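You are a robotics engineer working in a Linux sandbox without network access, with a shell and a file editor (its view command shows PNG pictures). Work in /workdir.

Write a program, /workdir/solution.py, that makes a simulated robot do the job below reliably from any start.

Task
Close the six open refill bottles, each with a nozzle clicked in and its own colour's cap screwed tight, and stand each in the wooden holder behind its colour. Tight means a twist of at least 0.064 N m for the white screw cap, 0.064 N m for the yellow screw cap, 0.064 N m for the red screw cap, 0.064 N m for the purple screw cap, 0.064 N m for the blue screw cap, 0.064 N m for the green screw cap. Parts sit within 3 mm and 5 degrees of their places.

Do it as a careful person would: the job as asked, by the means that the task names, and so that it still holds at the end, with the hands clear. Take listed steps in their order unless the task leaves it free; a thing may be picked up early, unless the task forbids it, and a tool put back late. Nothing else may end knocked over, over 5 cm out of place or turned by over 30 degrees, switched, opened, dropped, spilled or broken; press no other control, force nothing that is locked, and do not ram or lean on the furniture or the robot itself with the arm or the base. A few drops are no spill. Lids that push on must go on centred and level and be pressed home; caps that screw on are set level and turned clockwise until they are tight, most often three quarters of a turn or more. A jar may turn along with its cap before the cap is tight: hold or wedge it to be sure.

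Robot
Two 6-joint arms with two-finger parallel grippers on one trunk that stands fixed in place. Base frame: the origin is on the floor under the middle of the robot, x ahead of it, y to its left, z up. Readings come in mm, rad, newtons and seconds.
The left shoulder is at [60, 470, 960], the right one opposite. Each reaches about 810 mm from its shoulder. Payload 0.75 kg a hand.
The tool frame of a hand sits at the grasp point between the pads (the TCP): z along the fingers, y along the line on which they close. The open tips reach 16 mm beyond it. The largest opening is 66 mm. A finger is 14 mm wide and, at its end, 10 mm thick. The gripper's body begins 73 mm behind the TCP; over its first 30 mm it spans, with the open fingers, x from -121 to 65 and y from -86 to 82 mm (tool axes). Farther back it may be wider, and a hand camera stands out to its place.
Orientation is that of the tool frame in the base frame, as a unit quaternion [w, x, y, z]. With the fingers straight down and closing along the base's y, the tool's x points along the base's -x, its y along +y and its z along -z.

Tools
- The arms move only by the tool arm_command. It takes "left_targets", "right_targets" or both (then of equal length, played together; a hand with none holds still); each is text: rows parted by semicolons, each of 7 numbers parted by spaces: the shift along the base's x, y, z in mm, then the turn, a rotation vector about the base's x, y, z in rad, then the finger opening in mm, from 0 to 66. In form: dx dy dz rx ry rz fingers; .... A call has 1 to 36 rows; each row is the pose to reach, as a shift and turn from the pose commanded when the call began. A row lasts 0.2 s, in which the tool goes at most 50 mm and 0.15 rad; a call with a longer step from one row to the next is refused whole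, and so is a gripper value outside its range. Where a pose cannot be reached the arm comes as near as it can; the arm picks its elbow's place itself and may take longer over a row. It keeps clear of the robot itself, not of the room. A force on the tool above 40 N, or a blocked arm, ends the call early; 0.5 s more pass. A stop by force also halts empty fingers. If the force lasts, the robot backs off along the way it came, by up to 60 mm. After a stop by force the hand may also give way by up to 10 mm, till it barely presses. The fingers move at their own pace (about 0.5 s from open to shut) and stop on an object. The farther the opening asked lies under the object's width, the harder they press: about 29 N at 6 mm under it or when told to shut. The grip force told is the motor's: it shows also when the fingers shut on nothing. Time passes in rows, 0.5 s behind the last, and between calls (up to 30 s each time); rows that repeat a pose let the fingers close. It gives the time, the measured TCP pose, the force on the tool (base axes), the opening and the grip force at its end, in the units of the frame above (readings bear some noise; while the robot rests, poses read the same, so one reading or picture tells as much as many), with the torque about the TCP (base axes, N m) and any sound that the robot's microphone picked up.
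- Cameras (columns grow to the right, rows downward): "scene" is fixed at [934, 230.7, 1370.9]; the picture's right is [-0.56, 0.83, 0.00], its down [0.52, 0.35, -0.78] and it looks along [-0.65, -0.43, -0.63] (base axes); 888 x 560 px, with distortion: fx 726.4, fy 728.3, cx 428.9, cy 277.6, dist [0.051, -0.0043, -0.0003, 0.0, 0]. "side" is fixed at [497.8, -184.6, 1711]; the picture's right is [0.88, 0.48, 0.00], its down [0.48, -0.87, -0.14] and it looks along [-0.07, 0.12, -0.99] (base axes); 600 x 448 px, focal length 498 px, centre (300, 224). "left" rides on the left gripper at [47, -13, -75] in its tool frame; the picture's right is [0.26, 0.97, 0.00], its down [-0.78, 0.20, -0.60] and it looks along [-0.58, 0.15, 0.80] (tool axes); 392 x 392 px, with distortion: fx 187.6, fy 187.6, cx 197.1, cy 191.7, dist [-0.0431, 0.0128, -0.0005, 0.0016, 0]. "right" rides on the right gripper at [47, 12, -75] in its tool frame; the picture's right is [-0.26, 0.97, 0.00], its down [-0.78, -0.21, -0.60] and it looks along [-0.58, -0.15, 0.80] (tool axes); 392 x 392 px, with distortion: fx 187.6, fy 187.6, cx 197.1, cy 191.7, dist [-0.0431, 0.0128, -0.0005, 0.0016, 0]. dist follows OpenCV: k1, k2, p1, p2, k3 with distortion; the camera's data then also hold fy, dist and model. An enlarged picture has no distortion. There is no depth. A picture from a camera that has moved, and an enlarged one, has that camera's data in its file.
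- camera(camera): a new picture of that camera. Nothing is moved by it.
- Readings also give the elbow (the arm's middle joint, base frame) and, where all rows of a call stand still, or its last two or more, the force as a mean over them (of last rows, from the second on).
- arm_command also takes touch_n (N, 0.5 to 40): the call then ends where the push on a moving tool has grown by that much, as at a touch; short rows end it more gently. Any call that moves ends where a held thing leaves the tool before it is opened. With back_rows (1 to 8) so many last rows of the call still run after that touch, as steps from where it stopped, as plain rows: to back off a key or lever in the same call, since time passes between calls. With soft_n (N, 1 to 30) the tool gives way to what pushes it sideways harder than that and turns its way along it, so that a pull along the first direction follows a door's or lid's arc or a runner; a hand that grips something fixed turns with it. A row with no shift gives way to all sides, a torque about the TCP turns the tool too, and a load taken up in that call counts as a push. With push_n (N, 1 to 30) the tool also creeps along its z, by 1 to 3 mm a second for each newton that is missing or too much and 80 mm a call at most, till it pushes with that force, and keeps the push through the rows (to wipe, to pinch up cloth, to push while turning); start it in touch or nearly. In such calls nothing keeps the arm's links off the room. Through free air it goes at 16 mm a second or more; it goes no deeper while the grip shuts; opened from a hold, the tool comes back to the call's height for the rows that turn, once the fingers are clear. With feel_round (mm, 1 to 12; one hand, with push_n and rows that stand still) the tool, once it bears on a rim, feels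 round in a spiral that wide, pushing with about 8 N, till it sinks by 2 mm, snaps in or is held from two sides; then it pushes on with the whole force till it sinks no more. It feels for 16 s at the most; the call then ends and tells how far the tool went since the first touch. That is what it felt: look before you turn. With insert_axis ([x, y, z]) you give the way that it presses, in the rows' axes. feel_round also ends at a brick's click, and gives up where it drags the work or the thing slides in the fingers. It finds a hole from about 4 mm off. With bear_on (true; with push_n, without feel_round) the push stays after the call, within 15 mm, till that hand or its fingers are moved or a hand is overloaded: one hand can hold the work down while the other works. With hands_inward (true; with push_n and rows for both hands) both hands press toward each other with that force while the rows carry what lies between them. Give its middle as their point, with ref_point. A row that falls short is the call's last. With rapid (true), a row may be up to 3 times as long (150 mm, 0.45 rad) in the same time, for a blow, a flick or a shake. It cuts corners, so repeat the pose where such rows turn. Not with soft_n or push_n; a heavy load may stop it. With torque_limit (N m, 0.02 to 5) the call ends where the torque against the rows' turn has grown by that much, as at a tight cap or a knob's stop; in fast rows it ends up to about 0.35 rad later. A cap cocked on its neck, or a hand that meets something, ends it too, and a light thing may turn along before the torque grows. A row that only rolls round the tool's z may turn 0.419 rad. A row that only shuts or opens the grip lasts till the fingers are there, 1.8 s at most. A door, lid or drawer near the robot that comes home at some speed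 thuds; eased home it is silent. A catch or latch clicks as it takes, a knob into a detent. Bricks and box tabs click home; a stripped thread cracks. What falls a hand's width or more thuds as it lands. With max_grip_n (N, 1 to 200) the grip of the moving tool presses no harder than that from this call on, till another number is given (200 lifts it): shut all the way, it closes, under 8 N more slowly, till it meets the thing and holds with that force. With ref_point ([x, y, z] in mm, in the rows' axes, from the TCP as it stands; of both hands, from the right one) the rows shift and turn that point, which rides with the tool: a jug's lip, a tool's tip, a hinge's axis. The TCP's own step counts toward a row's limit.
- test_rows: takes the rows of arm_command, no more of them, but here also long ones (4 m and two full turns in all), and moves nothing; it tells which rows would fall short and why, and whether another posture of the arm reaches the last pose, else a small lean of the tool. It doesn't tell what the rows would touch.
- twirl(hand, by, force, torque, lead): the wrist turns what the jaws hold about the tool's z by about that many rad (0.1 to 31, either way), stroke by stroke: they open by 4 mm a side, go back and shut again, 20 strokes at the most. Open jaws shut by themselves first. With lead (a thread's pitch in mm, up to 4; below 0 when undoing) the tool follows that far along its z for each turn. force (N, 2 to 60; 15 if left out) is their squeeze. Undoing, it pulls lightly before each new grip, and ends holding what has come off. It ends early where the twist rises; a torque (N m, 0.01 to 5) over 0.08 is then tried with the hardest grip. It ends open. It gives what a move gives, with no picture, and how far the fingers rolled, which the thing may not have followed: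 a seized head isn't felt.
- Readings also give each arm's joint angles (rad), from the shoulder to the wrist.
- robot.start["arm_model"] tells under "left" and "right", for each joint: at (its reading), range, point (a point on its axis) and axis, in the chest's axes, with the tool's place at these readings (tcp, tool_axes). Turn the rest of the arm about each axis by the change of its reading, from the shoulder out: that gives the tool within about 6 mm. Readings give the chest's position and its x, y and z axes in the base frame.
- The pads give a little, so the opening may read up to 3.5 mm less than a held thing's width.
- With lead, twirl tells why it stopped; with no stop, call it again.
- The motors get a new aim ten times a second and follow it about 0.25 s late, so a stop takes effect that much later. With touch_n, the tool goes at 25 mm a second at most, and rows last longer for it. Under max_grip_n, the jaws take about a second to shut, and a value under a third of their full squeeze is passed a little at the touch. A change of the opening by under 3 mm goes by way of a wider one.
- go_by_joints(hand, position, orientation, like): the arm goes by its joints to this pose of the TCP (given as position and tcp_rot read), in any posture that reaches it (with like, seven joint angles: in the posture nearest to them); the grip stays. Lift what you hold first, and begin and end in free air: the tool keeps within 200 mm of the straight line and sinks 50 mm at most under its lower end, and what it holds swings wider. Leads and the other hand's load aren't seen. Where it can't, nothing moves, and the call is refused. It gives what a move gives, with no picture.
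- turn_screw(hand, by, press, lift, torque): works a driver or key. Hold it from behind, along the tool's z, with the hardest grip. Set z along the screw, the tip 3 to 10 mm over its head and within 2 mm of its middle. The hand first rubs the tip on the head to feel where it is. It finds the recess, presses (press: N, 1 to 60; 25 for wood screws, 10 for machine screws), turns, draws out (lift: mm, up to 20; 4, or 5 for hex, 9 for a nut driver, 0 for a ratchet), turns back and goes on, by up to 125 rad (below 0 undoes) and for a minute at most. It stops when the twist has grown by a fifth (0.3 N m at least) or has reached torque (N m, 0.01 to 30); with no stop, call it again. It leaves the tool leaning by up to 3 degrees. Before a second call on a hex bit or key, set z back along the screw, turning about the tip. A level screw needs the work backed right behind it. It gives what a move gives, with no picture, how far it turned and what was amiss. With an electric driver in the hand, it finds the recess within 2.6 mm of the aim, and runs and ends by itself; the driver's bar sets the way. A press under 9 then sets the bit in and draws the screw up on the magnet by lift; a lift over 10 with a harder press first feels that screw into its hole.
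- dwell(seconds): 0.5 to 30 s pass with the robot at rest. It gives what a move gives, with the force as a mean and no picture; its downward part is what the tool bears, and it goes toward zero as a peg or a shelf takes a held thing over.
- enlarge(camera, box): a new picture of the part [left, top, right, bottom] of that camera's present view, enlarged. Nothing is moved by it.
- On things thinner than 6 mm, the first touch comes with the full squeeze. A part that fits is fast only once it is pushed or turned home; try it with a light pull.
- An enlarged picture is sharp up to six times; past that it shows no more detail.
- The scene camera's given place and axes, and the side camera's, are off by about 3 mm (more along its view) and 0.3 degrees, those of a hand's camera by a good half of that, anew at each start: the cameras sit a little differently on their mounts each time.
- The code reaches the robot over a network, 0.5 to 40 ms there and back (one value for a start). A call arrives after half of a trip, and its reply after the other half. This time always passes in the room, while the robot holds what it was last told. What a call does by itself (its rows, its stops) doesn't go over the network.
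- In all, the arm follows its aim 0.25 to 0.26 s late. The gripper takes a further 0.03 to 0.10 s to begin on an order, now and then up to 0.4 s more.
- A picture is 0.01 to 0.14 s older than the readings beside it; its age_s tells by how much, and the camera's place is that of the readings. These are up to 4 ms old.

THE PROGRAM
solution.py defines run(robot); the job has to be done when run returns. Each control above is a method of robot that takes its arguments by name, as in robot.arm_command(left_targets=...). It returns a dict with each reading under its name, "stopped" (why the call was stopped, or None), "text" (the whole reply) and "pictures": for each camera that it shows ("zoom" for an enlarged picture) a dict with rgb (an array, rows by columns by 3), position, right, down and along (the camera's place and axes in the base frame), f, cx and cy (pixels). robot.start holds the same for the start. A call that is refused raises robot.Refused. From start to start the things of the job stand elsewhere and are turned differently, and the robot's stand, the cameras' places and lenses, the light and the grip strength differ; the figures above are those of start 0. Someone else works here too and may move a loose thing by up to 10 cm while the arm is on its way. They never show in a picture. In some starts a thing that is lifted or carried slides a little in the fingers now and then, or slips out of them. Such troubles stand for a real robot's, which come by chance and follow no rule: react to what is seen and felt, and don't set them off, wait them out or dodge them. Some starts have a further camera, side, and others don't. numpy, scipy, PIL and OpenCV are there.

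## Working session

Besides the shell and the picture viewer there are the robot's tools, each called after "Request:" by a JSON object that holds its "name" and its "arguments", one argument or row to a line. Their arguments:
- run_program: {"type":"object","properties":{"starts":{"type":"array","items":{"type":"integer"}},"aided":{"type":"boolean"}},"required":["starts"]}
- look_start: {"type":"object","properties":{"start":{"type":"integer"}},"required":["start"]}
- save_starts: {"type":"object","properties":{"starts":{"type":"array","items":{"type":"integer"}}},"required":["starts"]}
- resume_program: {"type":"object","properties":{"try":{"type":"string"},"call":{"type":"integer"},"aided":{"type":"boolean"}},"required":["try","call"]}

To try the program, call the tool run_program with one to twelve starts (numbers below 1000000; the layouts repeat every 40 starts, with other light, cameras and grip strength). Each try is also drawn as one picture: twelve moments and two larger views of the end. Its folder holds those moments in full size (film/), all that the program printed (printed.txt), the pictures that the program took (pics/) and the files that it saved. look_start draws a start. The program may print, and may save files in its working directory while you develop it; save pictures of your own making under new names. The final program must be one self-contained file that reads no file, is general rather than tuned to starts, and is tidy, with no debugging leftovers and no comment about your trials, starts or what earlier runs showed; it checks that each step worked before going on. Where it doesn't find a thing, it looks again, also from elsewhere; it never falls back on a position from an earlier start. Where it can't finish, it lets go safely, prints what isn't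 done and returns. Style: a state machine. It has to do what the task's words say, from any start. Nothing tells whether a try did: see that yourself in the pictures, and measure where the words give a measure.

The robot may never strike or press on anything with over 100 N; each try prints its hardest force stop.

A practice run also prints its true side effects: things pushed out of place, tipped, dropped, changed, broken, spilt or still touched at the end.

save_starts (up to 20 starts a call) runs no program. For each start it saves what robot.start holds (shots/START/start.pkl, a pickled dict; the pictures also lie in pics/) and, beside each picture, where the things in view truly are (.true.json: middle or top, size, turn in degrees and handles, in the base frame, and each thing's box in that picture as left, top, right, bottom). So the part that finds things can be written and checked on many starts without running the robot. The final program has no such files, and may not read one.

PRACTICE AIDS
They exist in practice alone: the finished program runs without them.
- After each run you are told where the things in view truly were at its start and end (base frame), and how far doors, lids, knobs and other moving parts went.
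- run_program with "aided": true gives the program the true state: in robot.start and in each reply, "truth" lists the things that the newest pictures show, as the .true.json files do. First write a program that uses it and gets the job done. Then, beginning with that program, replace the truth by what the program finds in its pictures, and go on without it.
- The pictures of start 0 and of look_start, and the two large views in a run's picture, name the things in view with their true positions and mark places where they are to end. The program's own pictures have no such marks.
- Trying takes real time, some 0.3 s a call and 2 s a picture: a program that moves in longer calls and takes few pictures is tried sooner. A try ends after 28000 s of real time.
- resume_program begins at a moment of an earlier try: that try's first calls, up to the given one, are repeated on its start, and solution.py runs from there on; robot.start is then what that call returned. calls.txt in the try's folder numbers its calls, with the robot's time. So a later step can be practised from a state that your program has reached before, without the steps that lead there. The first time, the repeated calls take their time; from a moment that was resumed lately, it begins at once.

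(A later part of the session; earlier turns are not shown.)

```bash
cd /workdir; cat src/p1_geometry.py src/p2_shapes.py
```

```text
import collections
import itertools

import cv2
import numpy as np
from scipy.optimize import linear_sum_assignment
from scipy.spatial import ConvexHull
from scipy.spatial.transform import Rotation

# ---------------------------------------------------------------------------
# Geometry. Lengths are in mm, angles in rad; a pose is (position, axes).
# ---------------------------------------------------------------------------

X, Y, Z = np.eye(3)
DOWN = np.diag([-1.0, 1.0, -1.0])
TABLE = 750.0


def unit(v):
    return v / np.maximum(np.linalg.norm(v, axis=-1, keepdims=True), 1e-12)


def norm(v):
    return np.linalg.norm(v, axis=-1)


def turn(vector):
    """Rotation matrix of a rotation vector."""
    return cv2.Rodrigues(np.array(vector, float))[0]


def turn_of(axes):
    """Rotation vector of a rotation matrix."""
    return Rotation.from_matrix(axes).as_rotvec()


def swing(start, end):
    """The least rotation that takes one direction to another."""
    normal = np.cross(start, end)
    if norm(normal) < 1e-9:
        normal = np.cross(start, [0.6, 0.8, 0.1]) * 1e-9
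    return turn(unit(normal) * np.arctan2(norm(normal), start @ end))


def compose(outer, inner):
    return outer[0] + (outer[1] @ inner[0][..., None])[..., 0], outer[1] @ inner[1]


def invert(pose):
    return -pose[1].T @ pose[0], pose[1].T


def place(pose, points):
    return points @ pose[1].T + pose[0]


def gap(pose, origin):
    """Shift and turn that lead from origin to pose."""
    return np.r_[pose[0] - origin[0], turn_of(pose[1] @ origin[1].T)]


def shifted(pose, shift):
    return pose[0] + shift, pose[1]


def corners(xs, ys, zs):
    return np.array(list(itertools.product(xs, ys, zs)), float)


class Block:
    """A convex body, given by its corners."""

    def __init__(self, points):
        self.points = np.array(points, float)
        self.middle = self.points.mean(0)
        self.extent = norm(self.points - self.middle).max()
        self.planes = np.unique(ConvexHull(self.points).equations.round(5), axis=0)

    def distance(self, points):
        return (points @ self.planes[:, :3].T + self.planes[:, 3]).max(-1)

    def hides(self, points, eye, margin):
        """Which of the points does the body, grown by margin, hide from the eye?"""
        near = self.planes[:, :3] @ eye + self.planes[:, 3] - margin
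        rate = (points - eye) @ self.planes[:, :3].T
        cross = -near / np.where(abs(rate) < 1e-9, 1e-9, rate)
        enter = np.where(rate < 0, cross, 0).max(-1)
        return enter < np.where(rate < 0, 1, cross).min(-1).clip(max=1)


# ---------------------------------------------------------------------------
# The robot's build. Joint angles of the left arm are mirrored to the right's.
# ---------------------------------------------------------------------------

SIDES = ("left", "right")
SHOULDER = {"left": np.array([60.0, 470.0, 960.0]), "right": np.array([60.0, -470.0, 960.0])}
JOINT_SIGN = {"left": np.array([-1, 1, 1, -1, 1, -1]), "right": np.ones(6)}
JOINT_AXES = (Z, Y, Y, Z, Y, Z)
LINKS = np.array([[0, 0, 0], [59.55, 0, 300], [0, 0, 300], [0, 0, 0], [0, 0, 0], [0, 0, 199.7]])
JOINT_LOW = np.array([-3.05, -1.81, 0.28, -2.2, 0.12, -3.05])
JOINT_HIGH = np.array([3.05, 1.3, 3.1, 2.2, 2.2, 3.05])
MASSES = ((1, 0.8, (20, 0, 210)), (2, 0.8, (0, 0, 120)), (3, 0.41, (0, 0, -50)),
          (4, 0.115, (0, 0, 45)), (5, 0.6, (-12, 0, 95)))
OPEN = 66.0

BLADE = Block([[8.5, 0, 15], [-1.7, 0, 15], [8.5, 2, 15], [-1.7, 2, 15],
               [19, 5.5, -39], [19, 24, -39], [-21, 5.5, -39], [-21, 24, -39]])
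KNUCKLE = Block([[19, 5.5, -38], [19, 25, -38], [-21, 5.5, -38], [-21, 25, -38],
                 [26, 6.5, -48], [26, 28, -48], [-28, 6.5, -54], [-28, 28, -54],
                 [26, 7, -58], [26, 28, -58], [-19, 8, -73], [-19, 28, -73],
                 [19, 8, -68], [19, 28, -68]])
PALM = (Block(corners((-30, 30), (-86, 86), (-103, -73))),
        Block(corners((-121, -30), (-35, 35), (-150, -80))),
        Block(corners((-35, 35), (-45, 45), (-230, -103))))
LENS = Block(corners((30, 66), (-31, 31), (-103, -70)))
UPPER_ARM = Block(corners((-35, 75), (-45, 45), (-40, 330)))
FOREARM = Block(corners((-30, 30), (-45, 45), (-30, 330)))
BASE = Block(corners((-300, 182), (-620, 620), (765, 835)))


def chain(side, joints):
    """Poses of the six links, and of the tool."""
    poses, point, axes = [], SHOULDER[side], np.eye(3)
    for angle, axis, link in zip(joints, JOINT_AXES, LINKS):
        axes = axes @ turn(axis * angle)
        poses.append((point, axes))
        point = point + axes @ link
    return poses + [(point, axes)]


def forward(side, joints):
    return chain(side, joints)[-1]


def jacobian(side, joints):
    """Shift and turn of the tool for each joint's turn."""
    *links, (tool, _) = chain(side, joints)
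    axes = np.array([link[1] @ axis for link, axis in zip(links, JOINT_AXES)])
    return np.c_[np.cross(axes, tool - np.array([link[0] for link in links])), axes].T


def inverse(side, pose):
    """Joint angles for one or many tool poses, with the elbow up; NaN out of reach."""
    wrist = pose[0] - pose[1] @ LINKS[5] - SHOULDER[side]
    upper, fore = norm(LINKS[1]), norm(LINKS[2])
    kink = np.arctan2(LINKS[1, 0], LINKS[1, 2])
    cosine = (norm(wrist) ** 2 - upper ** 2 - fore ** 2) / (2 * upper * fore)
    bend = np.arccos(np.where(abs(cosine) > 1, np.nan, cosine))
    lean = (np.arctan2(norm(wrist[..., :2]), wrist[..., 2]) - kink
            - np.arctan2(fore * np.sin(bend), upper + fore * cosine))
    out, pitch = unit(wrist * [1, 1, 0]), (lean + bend + kink)[..., None]
    rest = np.stack([out * np.cos(pitch) - Z * np.sin(pitch), np.cross(Z, out),
                     out * np.sin(pitch) + Z * np.cos(pitch)], -2) @ pose[1]
    return np.stack([np.arctan2(out[..., 1], out[..., 0]), lean, bend + kink,
                     np.arctan2(rest[..., 1, 2], rest[..., 0, 2]), np.arccos(np.clip(rest[..., 2, 2], -1, 1)),
                     np.arctan2(rest[..., 2, 1], -rest[..., 2, 0])], -1)


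def gravity_torque(side, joints):
    links = chain(side, joints)
    torque = np.zeros(6)
    for index, mass, centre in MASSES:
        point = place(links[index], np.array(centre, float))
        for joint in range(1, index + 1):
            origin, axes = links[joint]
            axis, lever = axes @ JOINT_AXES[joint], point - origin
            torque[joint] += 9.81e-3 * mass * (lever[0] * axis[1] - lever[1] * axis[0])
    return torque


def finger_parts(opening):
    """The fingers' bodies, each with its (mirrored) pose in the tool frame."""
    return [(block, (Y * sign * opening / 2, np.diag([1.0, sign, 1.0])))
            for sign in (-1, 1) for block in (BLADE, KNUCKLE)]


def hand_parts(opening):
    return finger_parts(opening) + [(block, (np.zeros(3), np.eye(3))) for block in PALM]


# ---------------------------------------------------------------------------
# The shapes of the job's things. Each stands on its origin, z up.
# ---------------------------------------------------------------------------

class Lathe:
    """A solid of revolution: (radius, height) pairs from foot to top.

    Rings are further edges seen from above; slant is how far its top dips when it lies.
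    """

    def __init__(self, profile, rings=(), slant=0.0):
        self.profile = np.array(profile, float)
        self.rings, self.slant = rings, slant
        self.radius, self.top = self.profile.max(0)
        self.middle = Z * (self.profile[0, 1] + self.top) / 2
        self.extent = np.hypot(self.radius, self.top - self.middle[2])
        self.heights = np.maximum.accumulate(self.profile[:, 1]) + np.arange(len(profile)) * 1e-6

    def radius_at(self, height):
        return np.interp(height, self.heights, self.profile[:, 0], 0, 0)

    def lying(self, heading):
        """The pose in which it lies on the table, with its middle over the origin."""
        axes = turn(Z * heading) @ turn(Y * (np.pi / 2 + self.slant))
        height = (self.profile @ [np.cos(self.slant), np.sin(self.slant)]).max()
        return Z * (TABLE + height) - axes @ self.middle * [1, 1, 0], axes

    def hides(self, points, eye, margin=-0.25):
        """Which of the points does the solid, grown by margin, hide from the eye?"""
        rays = unit(eye - points)
        nearest = ((self.middle - points) * rays).sum(1)
        steps = (nearest[:, None] + np.linspace(-1, 1, 48) * self.extent).clip(min=0.8)
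        probes = points[:, None] + rays[:, None] * steps[..., None]
        height = probes[..., 2]
        within = np.hypot(probes[..., 0], probes[..., 1]) < self.radius_at(height) + margin
        return (within & (height > self.heights[0] + 0.25) & (height < self.top - 0.25)).any(1)

    def outline(self, eye, step):
        """Points, tangents and outward normals of the edges that the eye sees."""
        profile, away, bearing = self.profile, norm(eye[:2]) + 1e-6, np.arctan2(eye[1], eye[0])
        runs = np.diff(profile, axis=0)
        along = unit(runs)
        normals = np.c_[along[:, 1], -along[:, 0]]
        rows = []

        def add(at, angles, tangent, normal):
            rows.append(np.column_stack(np.broadcast_arrays(at[0], at[1], angles, *tangent, *normal)))

        def circle(radius):
            count = max(8, int(2 * np.pi * radius / step))
            return (np.arange(count) + 0.5) * 2 * np.pi / count

        for i, (radius, height) in enumerate(profile[:-1]):
            if normals[i, 0] > 1e-3:
                cosine = (radius - normals[i, 1] * (eye[2] - height) / normals[i, 0]) / away
                if abs(cosine) < 1:
                    count = max(1, round(norm(runs[i]) / step))
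                    at = profile[i] + np.outer((np.arange(count) + 0.5) / count, runs[i])
                    for sign in (-1, 1):
                        add(at.T, sign * np.arccos(cosine), (*along[i], 0), normals[i])
            if i and along[i - 1] @ normals[i] > 0:
                angles = circle(radius)
                facing = [n[0] * (away * np.cos(angles) - radius) + n[1] * (eye[2] - height) > 0
                          for n in normals[i - 1:i + 1]]
                add(profile[i], angles[facing[0] != facing[1]], (0, 0, 1), normals[i - 1] + normals[i])
        for ring in self.rings:
            if eye[2] > ring[1]:
                add(ring, circle(ring[0]), (0, 0, 1), (-1, 0))
        radius, height, angle, out, up, around, normal_out, normal_up = np.concatenate(rows).T
        radial = np.c_[np.cos(angle + bearing), np.sin(angle + bearing), 0 * angle]
        points = radial * radius[:, None] + np.outer(height, Z)
        tangents = radial * out[:, None] + np.outer(up, Z) + np.cross(Z, radial) * around[:, None]
        normals = radial * normal_out[:, None] + np.outer(normal_up, Z)
        seen = ~self.hides(points, eye)
        return points[seen], tangents[seen], normals[seen]

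    def balls(self):
        """Centres and radii of balls that fill the solid, for clearance checks."""
        heights = np.arange(self.heights[0] + 2, self.top, 3.0)
        radii = np.minimum(self.radius_at(heights), self.top - heights + 1)
        return np.outer(heights, Z), radii


class Rack:
    """The holder: x points from its labels to its holes, y along it."""
    half = np.array([27.0, 138.0, 0.0])
    top = 24.0
    floor = 5.0
    holes = np.c_[np.full(6, 6.0), (np.arange(6) - 2.5) * 45, np.full(6, 24.0)]
    hole_radius = 16.2
    labels = holes - X * 25.1
    label_half = np.array([5.6, 15.0, 0.0])
    middle = Z * 12
    extent = 142.0
    block = Block(corners((-27, 27), (-138, 138), (0, 24)))

    def hides(self, points, eye, margin=-0.25):
        return self.block.hides(points, eye, margin)

    def outline(self, eye, step):
        """Points, tangents and normals of the rims of the top, the labels and the holes."""
        rows = []
        for centre, half in [(Z * self.top, self.half)] + [(at, self.label_half) for at in self.labels]:
            for normal, tangent in ((X, Y), (-X, Y), (Y, X), (-Y, X)):
                length = half @ tangent - 1.5
                for run in np.linspace(-length, length, max(2, int(length / step))):
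                    rows.append([centre + normal * half + tangent * run, tangent, normal])
        for angle in np.linspace(0, 2 * np.pi, max(12, int(80 / step)), endpoint=False):
            radial = np.array([np.cos(angle), np.sin(angle), 0])
            rows += [[hole + radial * self.hole_radius, np.cross(Z, radial), -radial] for hole in self.holes]
        return np.array(rows).transpose(1, 0, 2)

    def balls(self):
        centres = corners(np.linspace(-23, 23, 7), np.linspace(-134, 134, 35), (20,))
        return centres, np.full(len(centres), 4.5)


BODY = [[0, 0], [12, 0], [13.4, 0.7], [14, 2], [14, 49.3], [13.4, 52.5], [11, 54.9], [8, 55.9], [7.45, 56.5]]
NECK = [[7.45, 70]]
PLUG = [[0, 0], [4.4, 0], [5.5, 2.5], [5.5, 7.2]]
SPOUT = [[7.4, 7.2], [7.4, 9.2], [5.9, 9.3], [5.9, 17.8], [2.3, 22], [1.25, 30.7], [0, 30.7]]
SHELL = [[12.3, 0], [13.3, 1.2], [13.2, 5], [12.7, 5.5], [12.3, 22], [11.2, 24.5], [6.9, 30],
         [6.2, 36], [4.9, 39], [0, 40.3]]
MOUTH = 70.0
NOZZLE_SEAT = MOUTH - 7.2
CAP_SEAT = 56.7
NOZZLE_FOOT = TABLE + 5


def raised(profile, height):
    return [[radius, z + height] for radius, z in profile]


BOTTLE = Lathe(BODY + NECK + [[0, MOUTH]], rings=[(5.6, MOUTH), BODY[-1]])
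NOZZLE = Lathe(PLUG + SPOUT, slant=0.14)
RACKED_NOZZLE = Lathe([[0, 7.2]] + SPOUT)
CAP = Lathe([[0, 0]] + SHELL, slant=0.05)
PLUGGED_BOTTLE = Lathe(BODY + NECK + raised(SPOUT[1:], NOZZLE_SEAT), rings=[BODY[-1]])
CLOSED_BOTTLE = Lathe(BODY[:-1] + raised(SHELL, CAP_SEAT))
HOLDER = Rack()
```

```bash
cd /workdir; cat src/p3_belief.py src/p4_arm.py
```

```text
# ---------------------------------------------------------------------------
# What is known of the world: one Kalman filter over the arms' reading errors,
# the cameras' mounts and the poses of the things, fed by outlines in pictures.
# ---------------------------------------------------------------------------

class Belief:
    """The filter's mean and covariance, handed out in slices."""

    def __init__(self):
        self.mean, self.cov = np.zeros(0), np.zeros((0, 0))

    def claim(self, count):
        start = len(self.mean)
        self.mean, self.cov = np.pad(self.mean, (0, count)), np.pad(self.cov, (0, count))
        return slice(start, start + count)

    def restart(self, part, sigma):
        self.mean[part] = self.cov[part] = self.cov[:, part] = 0
        self.loosen(part, sigma)

    def loosen(self, part, sigma):
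        self.cov[part, part] += np.diag(np.square(sigma))

    def fade(self, part, sigma, keep):
        self.mean[part] *= keep
        self.cov[part] *= keep
        self.cov[:, part] *= keep
        self.loosen(part, np.multiply(sigma, np.sqrt(1 - keep ** 2)))


def spread(shift, angle):
    return np.r_[np.broadcast_to(shift, 3), np.broadcast_to(angle, 3)]


def carried(slope, lever):
    """The slope of a pose, carried over to a point that is fixed to it."""
    return np.r_[slope[:3] + np.cross(slope[3:].T, lever).T, slope[3:]]


class Frame:
    """An uncertain pose, in the base frame or riding on a parent."""

    def __init__(self, belief, pose, sigma, parent=None):
        self.belief, self.part = belief, belief.claim(6)
        self.restart(pose, sigma, parent)

    def restart(self, pose, sigma, parent=None):
        self.origin, self.parent = pose, parent
        self.belief.restart(self.part, sigma)

    def local(self):
        error = self.belief.mean[self.part]
        return self.origin[0] + error[:3], turn(error[3:]) @ self.origin[1]

    def pose(self):
        return compose(self.parent.pose(), self.local()) if self.parent else self.local()

    def slope(self):
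        """How the pose in the base frame changes with the filter's state."""
        slope, axes = np.zeros((6, len(self.belief.mean))), np.eye(3)
        if self.parent:
            axes = self.parent.pose()[1]
            slope = carried(self.parent.slope(), axes @ self.local()[0])
        slope[:, self.part] = np.kron(np.eye(2), axes)
        return slope

    def hand_over(self, parent, sigma):
        """From now on ride on another parent (None: rest in the room)."""
        belief, pose, slope = self.belief, self.pose(), self.slope()
        if parent:
            outer = parent.pose()
            slope = np.kron(np.eye(2), outer[1].T) @ (slope - carried(parent.slope(), pose[0] - outer[0]))
            pose = compose(invert(outer), pose)
        cross = slope @ belief.cov
        belief.cov[self.part], belief.cov[:, self.part] = cross, cross.T
        belief.cov[self.part, self.part] = cross @ slope.T
        belief.mean[self.part] = 0
        belief.loosen(self.part, sigma)
        self.origin, self.parent = pose, parent


class Thing(Frame):
    """A part of the job: placed once it has been found, and seen until pictures lack it."""

    def __init__(self, belief, kind, colour, shape):
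        super().__init__(belief, (np.zeros(3), np.eye(3)), np.zeros(6))
        self.kind, self.colour, self.shape = kind, colour, shape
        self.placed = self.seen = False
        self.witnesses, self.misses = [], 0

    def __str__(self):
        return self.kind if self.kind in ("nozzle", "holder") else f"{self.colour} {self.kind}"

    def middle(self):
        return place(self.pose(), self.shape.middle)

    def whole(self):
        """Its shape with nothing of it sunk in the tray."""
        return NOZZLE if self.shape is RACKED_NOZZLE else self.shape

    def lean(self):
        return np.arccos(np.clip(self.pose()[1][2, 2], -1, 1))

    def rides_on(self, carrier):
        return self.parent is carrier or isinstance(self.parent, Thing) and self.parent.rides_on(carrier)

    def turn_up(self, pose, sigma):
        """It has been found anew, by itself on the bench."""
        self.restart(pose, sigma)
        self.placed = self.seen = True
        self.witnesses, self.misses = [], 0

    def loosen(self, sigma):
        self.belief.loosen(self.part, sigma)

    def confirm(self, eye):
        """A picture from this place shows it where it is thought to be."""
        self.seen, self.misses = True, 0
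        if all(unit(eye - self.middle()) @ way < 0.96 for way in self.witnesses):
            self.witnesses.append(unit(eye - self.middle()))

    def miss(self):
        """A picture that should show it does not."""
        self.misses += 1
        self.seen &= self.misses < min(2, len(self.witnesses))


# ---------------------------------------------------------------------------
# An arm: its readings, their errors, and moves that allow for soft joints.
# ---------------------------------------------------------------------------

SOFTNESS = np.array([3.0, 2.3, 2.1, 20.0, 6.0, 20.0]) * 1e-3
GIVE = np.array([3.0, 2.6, 3.8, 20.0, 8.0, 0.0]) * 1e-6
FRICTION = np.array([2.0, 5.0, 4.0, 2.5, 3.0, 3.0]) * 1e-3
LOAD_FRICTION = np.array([0, 1.2, 0, 0, 0, 0]) * 1e-3
ERROR_PRIOR = np.r_[0.05, 0.03, 0.03, 0.05, 0.05, 0.05, 9, 9, 4, 0.012, 0.012, 0.012]
SLACK = spread(0.5, 0.002)


class Trouble(Exception):
    """A step did not work out."""


def camera_pose(picture):
    axes = np.c_[picture["right"], picture["down"], picture["along"]]
    return np.array(picture["position"], float), Rotation.from_matrix(axes).as_matrix()


class Arm:
    def __init__(self, robot, side, belief):
        self.robot, self.side, self.belief = robot, side, belief
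        self.errors, self.slack = belief.claim(12), belief.claim(6)
        belief.restart(self.errors, ERROR_PRIOR)
        belief.restart(self.slack, SLACK)
        self.joints = None
        self.read(robot.start)
        self.mount = compose(invert(forward(side, self.joints)), camera_pose(robot.start["pictures"][side]))
        self.camera = Frame(belief, self.mount, spread(1.2, 0.003), self)
        self.command, self.heading, self.opening = self.joints + self.lag(self.joints, 0), np.zeros(6), OPEN

    def read(self, reply):
        side = self.side
        w, *xyz = reply[side + "_tcp_rot"]
        pose = np.array(reply[side + "_position"], float), Rotation.from_quat([*xyz, w]).as_matrix()
        joints = np.delete(reply[side + "_joint angles"], 2) * JOINT_SIGN[side]
        weights = 1 / spread(0.08, 0.0007)
        matrix = np.r_[jacobian(side, joints) * weights[:, None], np.eye(6) / 0.0006]
        misfit = np.r_[gap(pose, forward(side, joints)) * weights, np.zeros(6)]
        joints = joints + np.linalg.lstsq(matrix, misfit, rcond=None)[0]
        if self.joints is not None:
            self.belief.fade(self.slack, SLACK, np.exp(-norm(joints - self.joints) / 1.5))
        self.joints, self.stopped = joints, reply.get("stopped")
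        self.snapped = "snap" in reply.get("text", "").partition("heard")[2]
        self.force, self.moment = np.array(reply[side + "_force"]), np.array(reply[side + "_moment"])
        self.width, self.squeeze = reply[side + "_grip_width"], reply[side + "_grasp_force"]

    def sighted(self, picture):
        """A hand picture tells where the arm was when it was taken."""
        joints = inverse(self.side, compose(camera_pose(picture), invert(self.mount)))
        if abs(joints - self.joints).max() < 0.02:
            self.joints = joints

    def footing(self):
        """The true pose of the frame in which the readings are reckoned."""
        errors = self.belief.mean[self.errors]
        axes = turn(errors[9:])
        return SHOULDER[self.side] + errors[6:9] - axes @ SHOULDER[self.side], axes

    def pose(self, joints=None):
        """Where the tool truly is at these joint readings."""
        joints = self.joints if joints is None else joints
        slack = self.belief.mean[self.slack]
        point, axes = compose(self.footing(), forward(self.side, joints + self.belief.mean[self.errors][:6]))
        return point + slack[:3], turn(slack[3:]) @ axes

    def bodies(self, fingers_only=False):
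        """The arm's blocks with their poses."""
        tool = self.pose()
        parts = finger_parts(self.width) if fingers_only else hand_parts(self.width)
        links = chain(self.side, self.joints)
        limbs = [] if fingers_only else [(UPPER_ARM, links[1]), (FOREARM, links[2])]
        return [(block, compose(tool, at)) for block, at in parts] + limbs

    def slope(self):
        slope = np.zeros((6, len(self.belief.mean)))
        by_joints = jacobian(self.side, self.joints + self.belief.mean[self.errors][:6])
        by_footing = carried(np.eye(6), self.pose()[0] - SHOULDER[self.side])
        slope[:, self.errors] = np.c_[np.kron(np.eye(2), self.footing()[1]) @ by_joints, by_footing]
        slope[:, self.slack] = np.eye(6)
        return slope

    def solve(self, pose, margin=0.0):
        """The joint readings at which the tool truly has one or many poses; NaN where it cannot."""
        slack = self.belief.mean[self.slack]
        pose = compose(invert(self.footing()), (pose[0] - slack[:3], turn(-slack[3:]) @ pose[1]))
        joints = inverse(self.side, pose) - self.belief.mean[self.errors][:6]
        fits = ((joints > JOINT_LOW + margin) & (joints < JOINT_HIGH - margin)).all(-1, keepdims=True)
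        return np.where(fits, joints, np.nan)

    def lag(self, joints, heading):
        """How far the command must lead joints that move this way."""
        torque = gravity_torque(self.side, joints)
        return -SOFTNESS * torque + heading * (FRICTION + LOAD_FRICTION * abs(torque))

    def send(self, commands, opening=None, **options):
        """Play joint commands as rows; tells whether they ran to their end."""
        self.opening = self.opening if opening is None else opening
        for first in range(0, len(commands), 36):
            origin, batch = forward(self.side, self.command), commands[first:first + 36]
            rows = "; ".join(" ".join(f"{value:.5f}" for value in (*gap(forward(self.side, joints), origin),
                                                                   self.opening)) for joints in batch)
            reply = self.robot.arm_command(**{self.side + "_targets": rows}, **options)
            self.read(reply)
            self.command = batch[-1]
            if self.stopped or abs(self.command - self.lag(self.joints, 0) - self.joints).max() > 0.12:
                self.command, self.heading = self.joints + self.lag(self.joints, 0), np.zeros(6)
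                return False
        return True

    def divide(self, start, end, pace, spin):
        """Joint commands from start to end in steps that a row can take."""
        for count in itertools.count(1):
            steps = np.linspace(start, end, count + 1)
            poses = [forward(self.side, joints) for joints in steps]
            gaps = np.array([gap(b, a) for a, b in zip(poses, poses[1:])])
            if norm(gaps[:, :3]).max() < pace and norm(gaps[:, 3:]).max() < spin:
                return list(steps[1:])

    def follow(self, path, opening=None, pace=40.0, spin=0.13, **options):
        """Lead the joints through these readings, ahead by their sag and friction."""
        start = last = self.joints
        commands, offset = [self.command], self.command - start - self.lag(start, self.heading)
        for joints in path:
            change = joints - last
            wanted = np.sign(change) * np.where(abs(change) > 0.01, 1.0, 0.8)
            reverses = (abs(change) > 5e-4) & (wanted * (wanted - self.heading) > 0)
            self.heading, last = np.where(reverses, wanted, self.heading), joints
            commands += self.divide(commands[-1], joints + offset + self.lag(joints, self.heading), pace, spin)
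        done = self.send(commands[1:], opening, **options)
        moved = (self.joints - start) * self.heading > 5e-4
        self.heading = np.where(moved, np.sign(self.heading), self.heading)
        return done

    def push(self, shift, force, roll=0.0):
        """Shift and turn the tool by a little, and make it bear down with a force."""
        rates = jacobian(self.side, self.joints)
        change = np.linalg.solve(rates, shift) - GIVE * rates[2] * 0.8 * (force - self.force[2])
        change[5] += roll
        self.heading = np.zeros(6)
        return self.send(self.divide(self.command, self.command + change, 6, 0.14))

    def grip(self, opening, **options):
        return self.send([self.command], opening, **options)

    def line(self, pose):
        """Joint readings along the straight way to a pose."""
        start = self.pose()
        way = gap(pose, start)
        count = int(max(norm(way[:3]) / 30, norm(way[3:]) / 0.11)) + 1
        path = [self.solve((start[0] + way[:3] * part, turn(way[3:] * part) @ start[1]))
                for part in np.linspace(0, 1, count + 1)[1:]]
        if np.isnan(path).any():
            raise Trouble(f"the {self.side} arm cannot reach that far")
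        return path

    def glide(self, pose, **options):
        return self.follow(self.line(pose), **options)

    def settle(self, pose, tolerance, tries=5):
        """Glide to a pose and correct until the tool is within the tolerance."""
        for _ in range(tries):
            if not self.glide(pose):
                return False
            miss = gap(self.pose(), pose)
            if norm(miss[:3] * [1, 1, 0.6]) < tolerance and norm(miss[3:]) < 0.015:
                break
        return True
```

```bash
cd /workdir; cat src/p3c_views.py src/p5_sight.py
```

```text
# ---------------------------------------------------------------------------
# Pictures, and the outlines that things make in them.
# ---------------------------------------------------------------------------

HUES = {"red": (5, 22), "yellow": (55, 22), "green": (122, 42), "blue": (213, 26), "purple": (266, 34)}
COLOURS = (*HUES, "white")
STILL = np.zeros((1, 1, 2))


def ramp(value, low, high):
    return np.clip((value - low) / (high - low), 0, 1)


def balanced(rgb):
    """The picture without the cast that its grey parts show."""
    top = rgb.max(2)
    grey = rgb[(rgb.min(2) > 0.62 * top) & (top > 40) & (top < 200)]
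    if len(grey) < 100:
        return rgb
    cast = np.median(grey / grey.mean(1, keepdims=True), 0)
    return np.clip(rgb * cast ** (ramp(rgb.min(2, keepdims=True), 170, 250) - 1), 0, 255).astype(np.float32)


def tint(rgb, colour):
    """How much each pixel is of a colour, from 0 to 1."""
    hue, saturation, value = cv2.split(cv2.cvtColor(rgb / 255, cv2.COLOR_RGB2HSV))
    if colour == "white":
        coloured = np.max([tint(rgb, other) for other in HUES], 0)
        return (1 - coloured) * ramp(saturation, 0.36, 0.22) * ramp(value, 0.12, 0.25)
    middle, width = HUES[colour]
    depth = ramp(saturation + 0.15 * ramp(value, 0.85, 1) * (colour == "yellow"), 0.22, 0.4)
    return ramp(abs((hue - middle + 180) % 360 - 180), width, 0.6 * width) * depth * ramp(value, 0.05, 0.15)


def grain(rgb):
    """The direction of the edges, as a vector of twice its angle and of a length under 1."""
    across, down = (cv2.Sobel(rgb, -1, 1 - k, k) / 8 for k in (0, 1))
    uu, vv, uv = (across ** 2).sum(2), (down ** 2).sum(2), (across * down).sum(2)
    return cv2.GaussianBlur(np.dstack([uu - vv, 2 * uv]) / (uu + vv + 40)[..., None], (0, 0), 0.6)


def sample(image, pixels):
    return cv2.remap(image, pixels.astype(np.float32), None, cv2.INTER_LINEAR)


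def lattice(reach, step):
    """A square grid of plane offsets."""
    run = np.arange(-int(reach / step), int(reach / step) + 1) * step
    return np.dstack(np.meshgrid(run, run))


class View:
    """A picture with its camera."""

    def __init__(self, picture, camera):
        self.camera, self.rgb = camera, np.ascontiguousarray(picture["rgb"])
        self.size = np.array(self.rgb.shape[1::-1])
        self.focal = np.array([picture["f"], picture.get("fy", picture["f"])], float)
        self.centre = np.array([picture["cx"], picture["cy"]], float) - 0.5
        self.lens = np.array(picture.get("dist", np.zeros(5)), float)
        self.smooth = cv2.GaussianBlur(self.rgb.astype(np.float32), (0, 0), 0.7)
        self.layers = {}
        self.aim()

    def aim(self):
        self.eye, self.axes = self.camera.pose()

    def pixels(self, points):
        local = (points - self.eye) @ self.axes
        depth = np.maximum(local[..., 2], 1.0)
        u, v = local[..., 0] / depth, local[..., 1] / depth
        if self.lens.any():
            k1, k2, p1, p2, k3 = self.lens
            r2 = np.minimum(u * u + v * v, 3)
            gain = 1 + r2 * (k1 + r2 * (k2 + r2 * k3))
            u, v = (u * gain + 2 * p1 * u * v + p2 * (r2 + 2 * u * u),
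                    v * gain + p1 * (r2 + 2 * v * v) + 2 * p2 * u * v)
        return np.stack([u, v], -1) * self.focal + self.centre

    def scale(self, point):
        """Pixels to a millimetre at a point."""
        return self.focal[0] / max((point - self.eye) @ self.axes[:, 2], 1.0)

    def contains(self, pixels, margin=3):
        return ((pixels > margin) & (pixels < self.size - 1 - margin)).all(-1)

    def layer(self, name, shrink):
        """The picture at a smaller size: as it is ("rgb"), its "grain", or the tint of a colour."""
        if (name, shrink) not in self.layers:
            if name == "rgb":
                small = cv2.resize(self.rgb.astype(np.float32), None, None, 1 / shrink, 1 / shrink, cv2.INTER_AREA)
                image = balanced(cv2.GaussianBlur(small, (0, 0), 0.6))
            else:
                rgb = self.layer("rgb", shrink)
                image = grain(rgb) if name == "grain" else tint(rgb, name)
            self.layers[name, shrink] = image
        return self.layers[name, shrink]

    def probe(self, name, pixels, scale):
        """A layer's values at pixels, made as coarse as suits things of this scale."""
        shrink = 1.5 ** max(0, round(np.log(scale / 1.3) / np.log(1.5)))
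        return sample(self.layer(name, shrink), (pixels + 0.5) / shrink - 0.5)

    def edges(self, pixels, normals, reach):
        """Offset and strength of the likeliest edge along each normal."""
        steps = np.arange(-np.ceil(reach) - 1.5, np.ceil(reach) + 1.6, 0.5)
        line = sample(self.smooth, np.clip(pixels[:, None] + normals[:, None] * steps[:, None], 0, self.size - 1))
        contrast, steps = norm(line[:, 4:] - line[:, :-4]), steps[2:-2]
        before, here, after = contrast[:, :-2], contrast[:, 1:-1], contrast[:, 2:]
        peak = (here >= after) & (here > before)
        best = np.argmax(np.sqrt(here) * peak * np.exp(-0.5 * (steps[1:-1] / reach) ** 2), 1)
        before, here, after, peak = (a[np.arange(len(best)), best] for a in (before, here, after, peak))
        nudge = 0.25 * (before - after) / np.minimum(before - 2 * here + after, -1e-6)
        return steps[1:-1][best] + nudge * peak, here * peak


class Outline:
    """The visible part of the outline that a shape at a pose has in a view."""

    def __init__(self, view, shape, colour, pose, screens=(), step=2.0):
        self.view, self.shape, self.colour, self.pose = view, shape, colour, pose
        self.scale = view.scale(place(pose, shape.middle))
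        points, tangents, normals = shape.outline(place(invert(pose), view.eye), step)
        world = place(pose, points)
        pixels = view.pixels(world)
        seen = view.contains(pixels)
        for screen, at, margin in screens:
            if seen.any():
                back = invert(at)
                seen[seen] = ~screen.hides(place(back, world[seen]), place(back, view.eye), margin)
        self.share, self.points, self.world, self.spots = seen.mean(), points[seen], world[seen], pixels[seen]
        run = unit(self.motion(tangents[seen] @ pose[1].T))
        across = run[:, ::-1] * [1, -1]
        outward = (self.motion(normals[seen] @ pose[1].T) * across).sum(1)
        self.normals = across * np.where(outward < 0, -1, 1)[:, None]
        self.rates = np.stack([self.motion(axis) for axis in np.eye(3)], -1)

    def motion(self, direction):
        """How fast the points move in the picture as they move along a direction."""
        return (self.view.pixels(self.world + 0.05 * direction) - self.spots) / 0.05

    def likeness(self, colour, offsets=STILL):
        """How surely the inside is of a colour, for each row of pixel offsets."""
        inside = self.spots + offsets - self.normals * max(2.2 * self.scale, 1.8)
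        share = self.view.probe(colour, inside, self.scale).mean(1)
        return ramp(share, 0.55, 0.85) if colour == "white" else ramp(share, 0.05, 0.3)

    def scores(self, offsets=STILL):
        """How well the outline suits edges and colour, for each row of pixel offsets."""
        (u, v), field = self.normals.T, self.view.probe("grain", self.spots + offsets, self.scale)
        edges = field.reshape(len(field), -1) @ np.c_[u * u - v * v, 2 * u * v].ravel().astype(np.float32) / len(u)
        return edges * self.likeness(self.colour, offsets) if self.colour else edges

    def level_scores(self, shifts):
        """The scores for level shifts of the shape."""
        return self.scores(np.tensordot(shifts, self.rates[..., :2], (1, 2)))

    def slide(self, reach):
        """The best score, and its pose, within a level shift of this reach."""
        shifts = lattice(reach, 0.75).reshape(-1, 2)
        scores = self.level_scores(shifts)
        return scores.max(), shifted(self.pose, np.r_[shifts[scores.argmax()], 0])


class Trace(Outline):
    """A thing's outline, tied to the filter's state."""

    def __init__(self, view, thing, screens):
        step = max(0.8, 2.5 / view.scale(thing.middle()))
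        super().__init__(view, thing.shape, thing.colour, thing.pose(), screens, step)
        self.thing, self.coarse = thing, max(1.0, self.scale / 3)
        rates = np.einsum("ni,nij->nj", self.normals, self.rates)
        self.rows = np.c_[rates, np.cross(self.world - self.pose[0], rates)]
        self.slope = thing.slope() - carried(view.camera.slope(), self.pose[0] - view.eye)

    def pixels(self):
        return self.view.pixels(place(self.thing.pose(), self.points))

    def doubt(self, cov):
        """Standard deviation of the outline's place in the picture, in pixels."""
        local = self.slope @ cov @ self.slope.T
        return np.sqrt(np.einsum("ni,ij,nj->n", self.rows, local, self.rows).max())

    def evidence(self, offsets, weights, blur):
        """Information on the filter's state from outline offsets that share errors of pose and size."""
        rows = np.c_[self.rows, np.full(len(offsets), self.scale)]
        matrix, vector = rows.T @ (rows * weights[:, None]), rows.T @ (weights * offsets)
        shared = 0.08 + blur / self.scale
        damp = np.linalg.inv(np.eye(7) + matrix * np.r_[spread(shared, 0.003), shared] ** 2)
        return self.slope.T @ (damp @ matrix)[:6, :6] @ self.slope, self.slope.T @ (damp @ vector)[:6]


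# ---------------------------------------------------------------------------
# The world as the program knows it, and how pictures keep that up to date.
# ---------------------------------------------------------------------------

class World:
    def __init__(self, robot):
        self.robot, self.belief = robot, Belief()
        self.arms = {side: Arm(robot, side, self.belief) for side in SIDES}
        self.cameras = {side: arm.camera for side, arm in self.arms.items()}
        self.lenses = {}
        for name, picture in robot.start["pictures"].items():
            if name not in SIDES:
                self.cameras[name] = Frame(self.belief, camera_pose(picture), spread(3.5, 0.005))
            self.lenses[name] = View(picture, self.cameras[name])
        self.fixed = [name for name in self.cameras if name not in SIDES]
        self.holder = Thing(self.belief, "holder", None, HOLDER)
        self.bottles = {colour: Thing(self.belief, "bottle", colour, BOTTLE) for colour in COLOURS}
        self.caps = {colour: Thing(self.belief, "cap", colour, CAP) for colour in COLOURS}
        nozzles = [Thing(self.belief, "nozzle", "white", RACKED_NOZZLE) for _ in COLOURS]
        self.things = [self.holder, *self.bottles.values(), *self.caps.values(), *nozzles]

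    def placed(self):
        return [thing for thing in self.things if thing.placed]

    def picture(self, name, centre=None, radius=None):
        """A new view from a camera: the whole, or enlarged round a point."""
        if centre is None:
            picture = self.robot.camera(camera=name)["pictures"][name]
        else:
            lens = self.lenses[name]
            lens.aim()
            half = lens.size * np.clip(radius * lens.scale(centre) / lens.size[1], 1 / 12, 0.49)
            middle = np.clip(lens.pixels(centre), half, lens.size - half)
            box = [round(value) for value in np.r_[middle - half, middle + half]]
            picture = self.robot.enlarge(camera=name, box=box)["pictures"]["zoom"]
        if name in SIDES:
            self.arms[name].sighted(picture)
        return View(picture, self.cameras[name])

    def robot_screens(self, view):
        """The robot's blocks that a camera may see, with their poses and margins."""
        found = [(BASE, (np.zeros(3), np.eye(3)), 5.0)]
        for arm in self.arms.values():
            own = arm.camera is view.camera
            found += [(block, at, 1.0 if own else 3.0) for block, at in arm.bodies(fingers_only=own)]
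        return [(block, at, margin) for block, at, margin in found
                if block.distance(place(invert(at), view.eye)) > margin]

    def screens(self, view, middle, extent, but=None):
        """Whatever may stand between a camera and a body."""
        found = [(other.shape, other.pose(), -0.25 if other is self.holder else 0.5)
                 for other in self.things if other.seen and other is not but]
        ray = unit(middle - view.eye)
        return [(shape, at, margin) for shape, at, margin in found + self.robot_screens(view)
                if norm(np.cross(place(at, shape.middle) - view.eye, ray)) < 1.3 * (shape.extent + extent)]

    def traces(self, view, things):
        view.aim()
        found = []
        for thing in things:
            middle, extent = thing.middle(), thing.shape.extent
            ahead = (middle - view.eye) @ view.axes[:, 2] > 0.5 * norm(middle - view.eye)
            if ahead and view.contains(view.pixels(middle), -extent * view.scale(middle)):
                trace = Trace(view, thing, self.screens(view, middle, extent, thing))
                if len(trace.points) >= 8 and trace.share > 0.15:
                    found.append(trace)
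        return found

    def adjust(self, prior, findings, blur=0.15):
        """One step of the iterated filter; returns the covariance that it would leave."""
        belief, count = self.belief, len(prior)
        matrix, vector = np.zeros((count, count)), np.zeros(count)
        for trace, offsets, weights in findings:
            more_matrix, more_vector = trace.evidence(offsets, weights, blur)
            matrix, vector = matrix + more_matrix, vector + more_vector
        cov = np.linalg.solve(np.eye(count) + belief.cov @ matrix, belief.cov)
        belief.mean[:] = prior + cov @ (vector + matrix @ (belief.mean - prior))
        return (cov + cov.T) / 2

    def observe(self, view, things=None):
        """Fit the things' outlines to a view; returns each trace with how well it fits."""
        prior, cov = self.belief.mean.copy(), self.belief.cov
        things = things or self.placed()
        traces = self.traces(view, things)
        firm = [trace for trace in traces if trace.thing.seen]
        if len(firm) > 2 and np.median([trace.doubt(cov) for trace in firm]) > 4:
            cov = self.adjust(prior, common_leads(firm, cov), blur=2.0)
            traces = self.traces(view, things)
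        for _ in range(2):
            if any(trace.doubt(cov) > 1.2 * trace.coarse for trace in traces):
                leads = [lead for trace in traces for lead in own_lead(trace, cov)]
                cov = self.adjust(prior, leads, blur=0.8)
                traces = self.traces(view, things)
        fits = {}
        for reach in (4, 3, 3, 2, 2):
            view.aim()
            findings = []
            for trace in traces:
                reach_here = reach * trace.coarse
                offsets, strength = view.edges(trace.pixels(), trace.normals, reach_here)
                weights = np.minimum(strength / 40, 1) / (1 + (offsets / (0.3 * reach_here)) ** 2)
                fits[trace] = np.mean((abs(offsets) < 0.9 * trace.coarse) & (strength > 12))
                if reach == 2:
                    fits[trace] *= ramp(trace.scores((trace.pixels() - trace.spots)[None])[0], 0.1, 0.25)
                if reach > 2 or fits[trace] > GOOD_FIT:
                    findings.append((trace, offsets, weights / trace.coarse ** 2))
            cov = self.adjust(prior, findings)
        self.belief.cov = cov
        view.aim()
        return fits


GOOD_FIT = 0.45


def lead(trace, shift, score):
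    """A coarse finding: the outline as a whole lies this many pixels off."""
    count = len(trace.points)
    return [(trace, trace.normals @ shift, np.full(count, 4 * score / count / trace.coarse ** 2))] * (score > 0.25)


def own_lead(trace, cov):
    """Seek an outline as far from its place as the doubt allows."""
    doubt = max(trace.doubt(cov), trace.coarse)
    shifts = lattice(3.5 * doubt, max(trace.coarse, doubt / 6)).reshape(-1, 2)
    scores = trace.scores(shifts[:, None])
    best = np.argmax(scores - 0.012 * (norm(shifts) / doubt) ** 2)
    return lead(trace, shifts[best], float(scores[best]))


def common_leads(traces, cov):
    """Seek many outlines that are all off by about the same shift."""
    reach = 3.5 * np.median([trace.doubt(cov) for trace in traces])
    grid = lattice(reach, max(1.5, reach / 40))
    shifts, slack = grid.reshape(-1, 2), len(grid) // 12 * 2 + 3
    maps = [trace.scores(shifts[:, None]).clip(min=0).reshape(grid.shape[:2]) for trace in traces]
    votes = sum(cv2.dilate(scores ** 2, np.ones((slack, slack))) * (0.3 if trace.colour == "white" else 1)
                for trace, scores in zip(traces, maps))
    near = abs(shifts - shifts[cv2.GaussianBlur(votes, (0, 0), 1).argmax()]).max(1) < reach * slack / len(grid)
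    leads = []
    for trace, scores in zip(traces, maps):
        best = np.argmax(scores.ravel() * near)
        leads += lead(trace, shifts[best], float(scores.ravel()[best]))
    return leads
```

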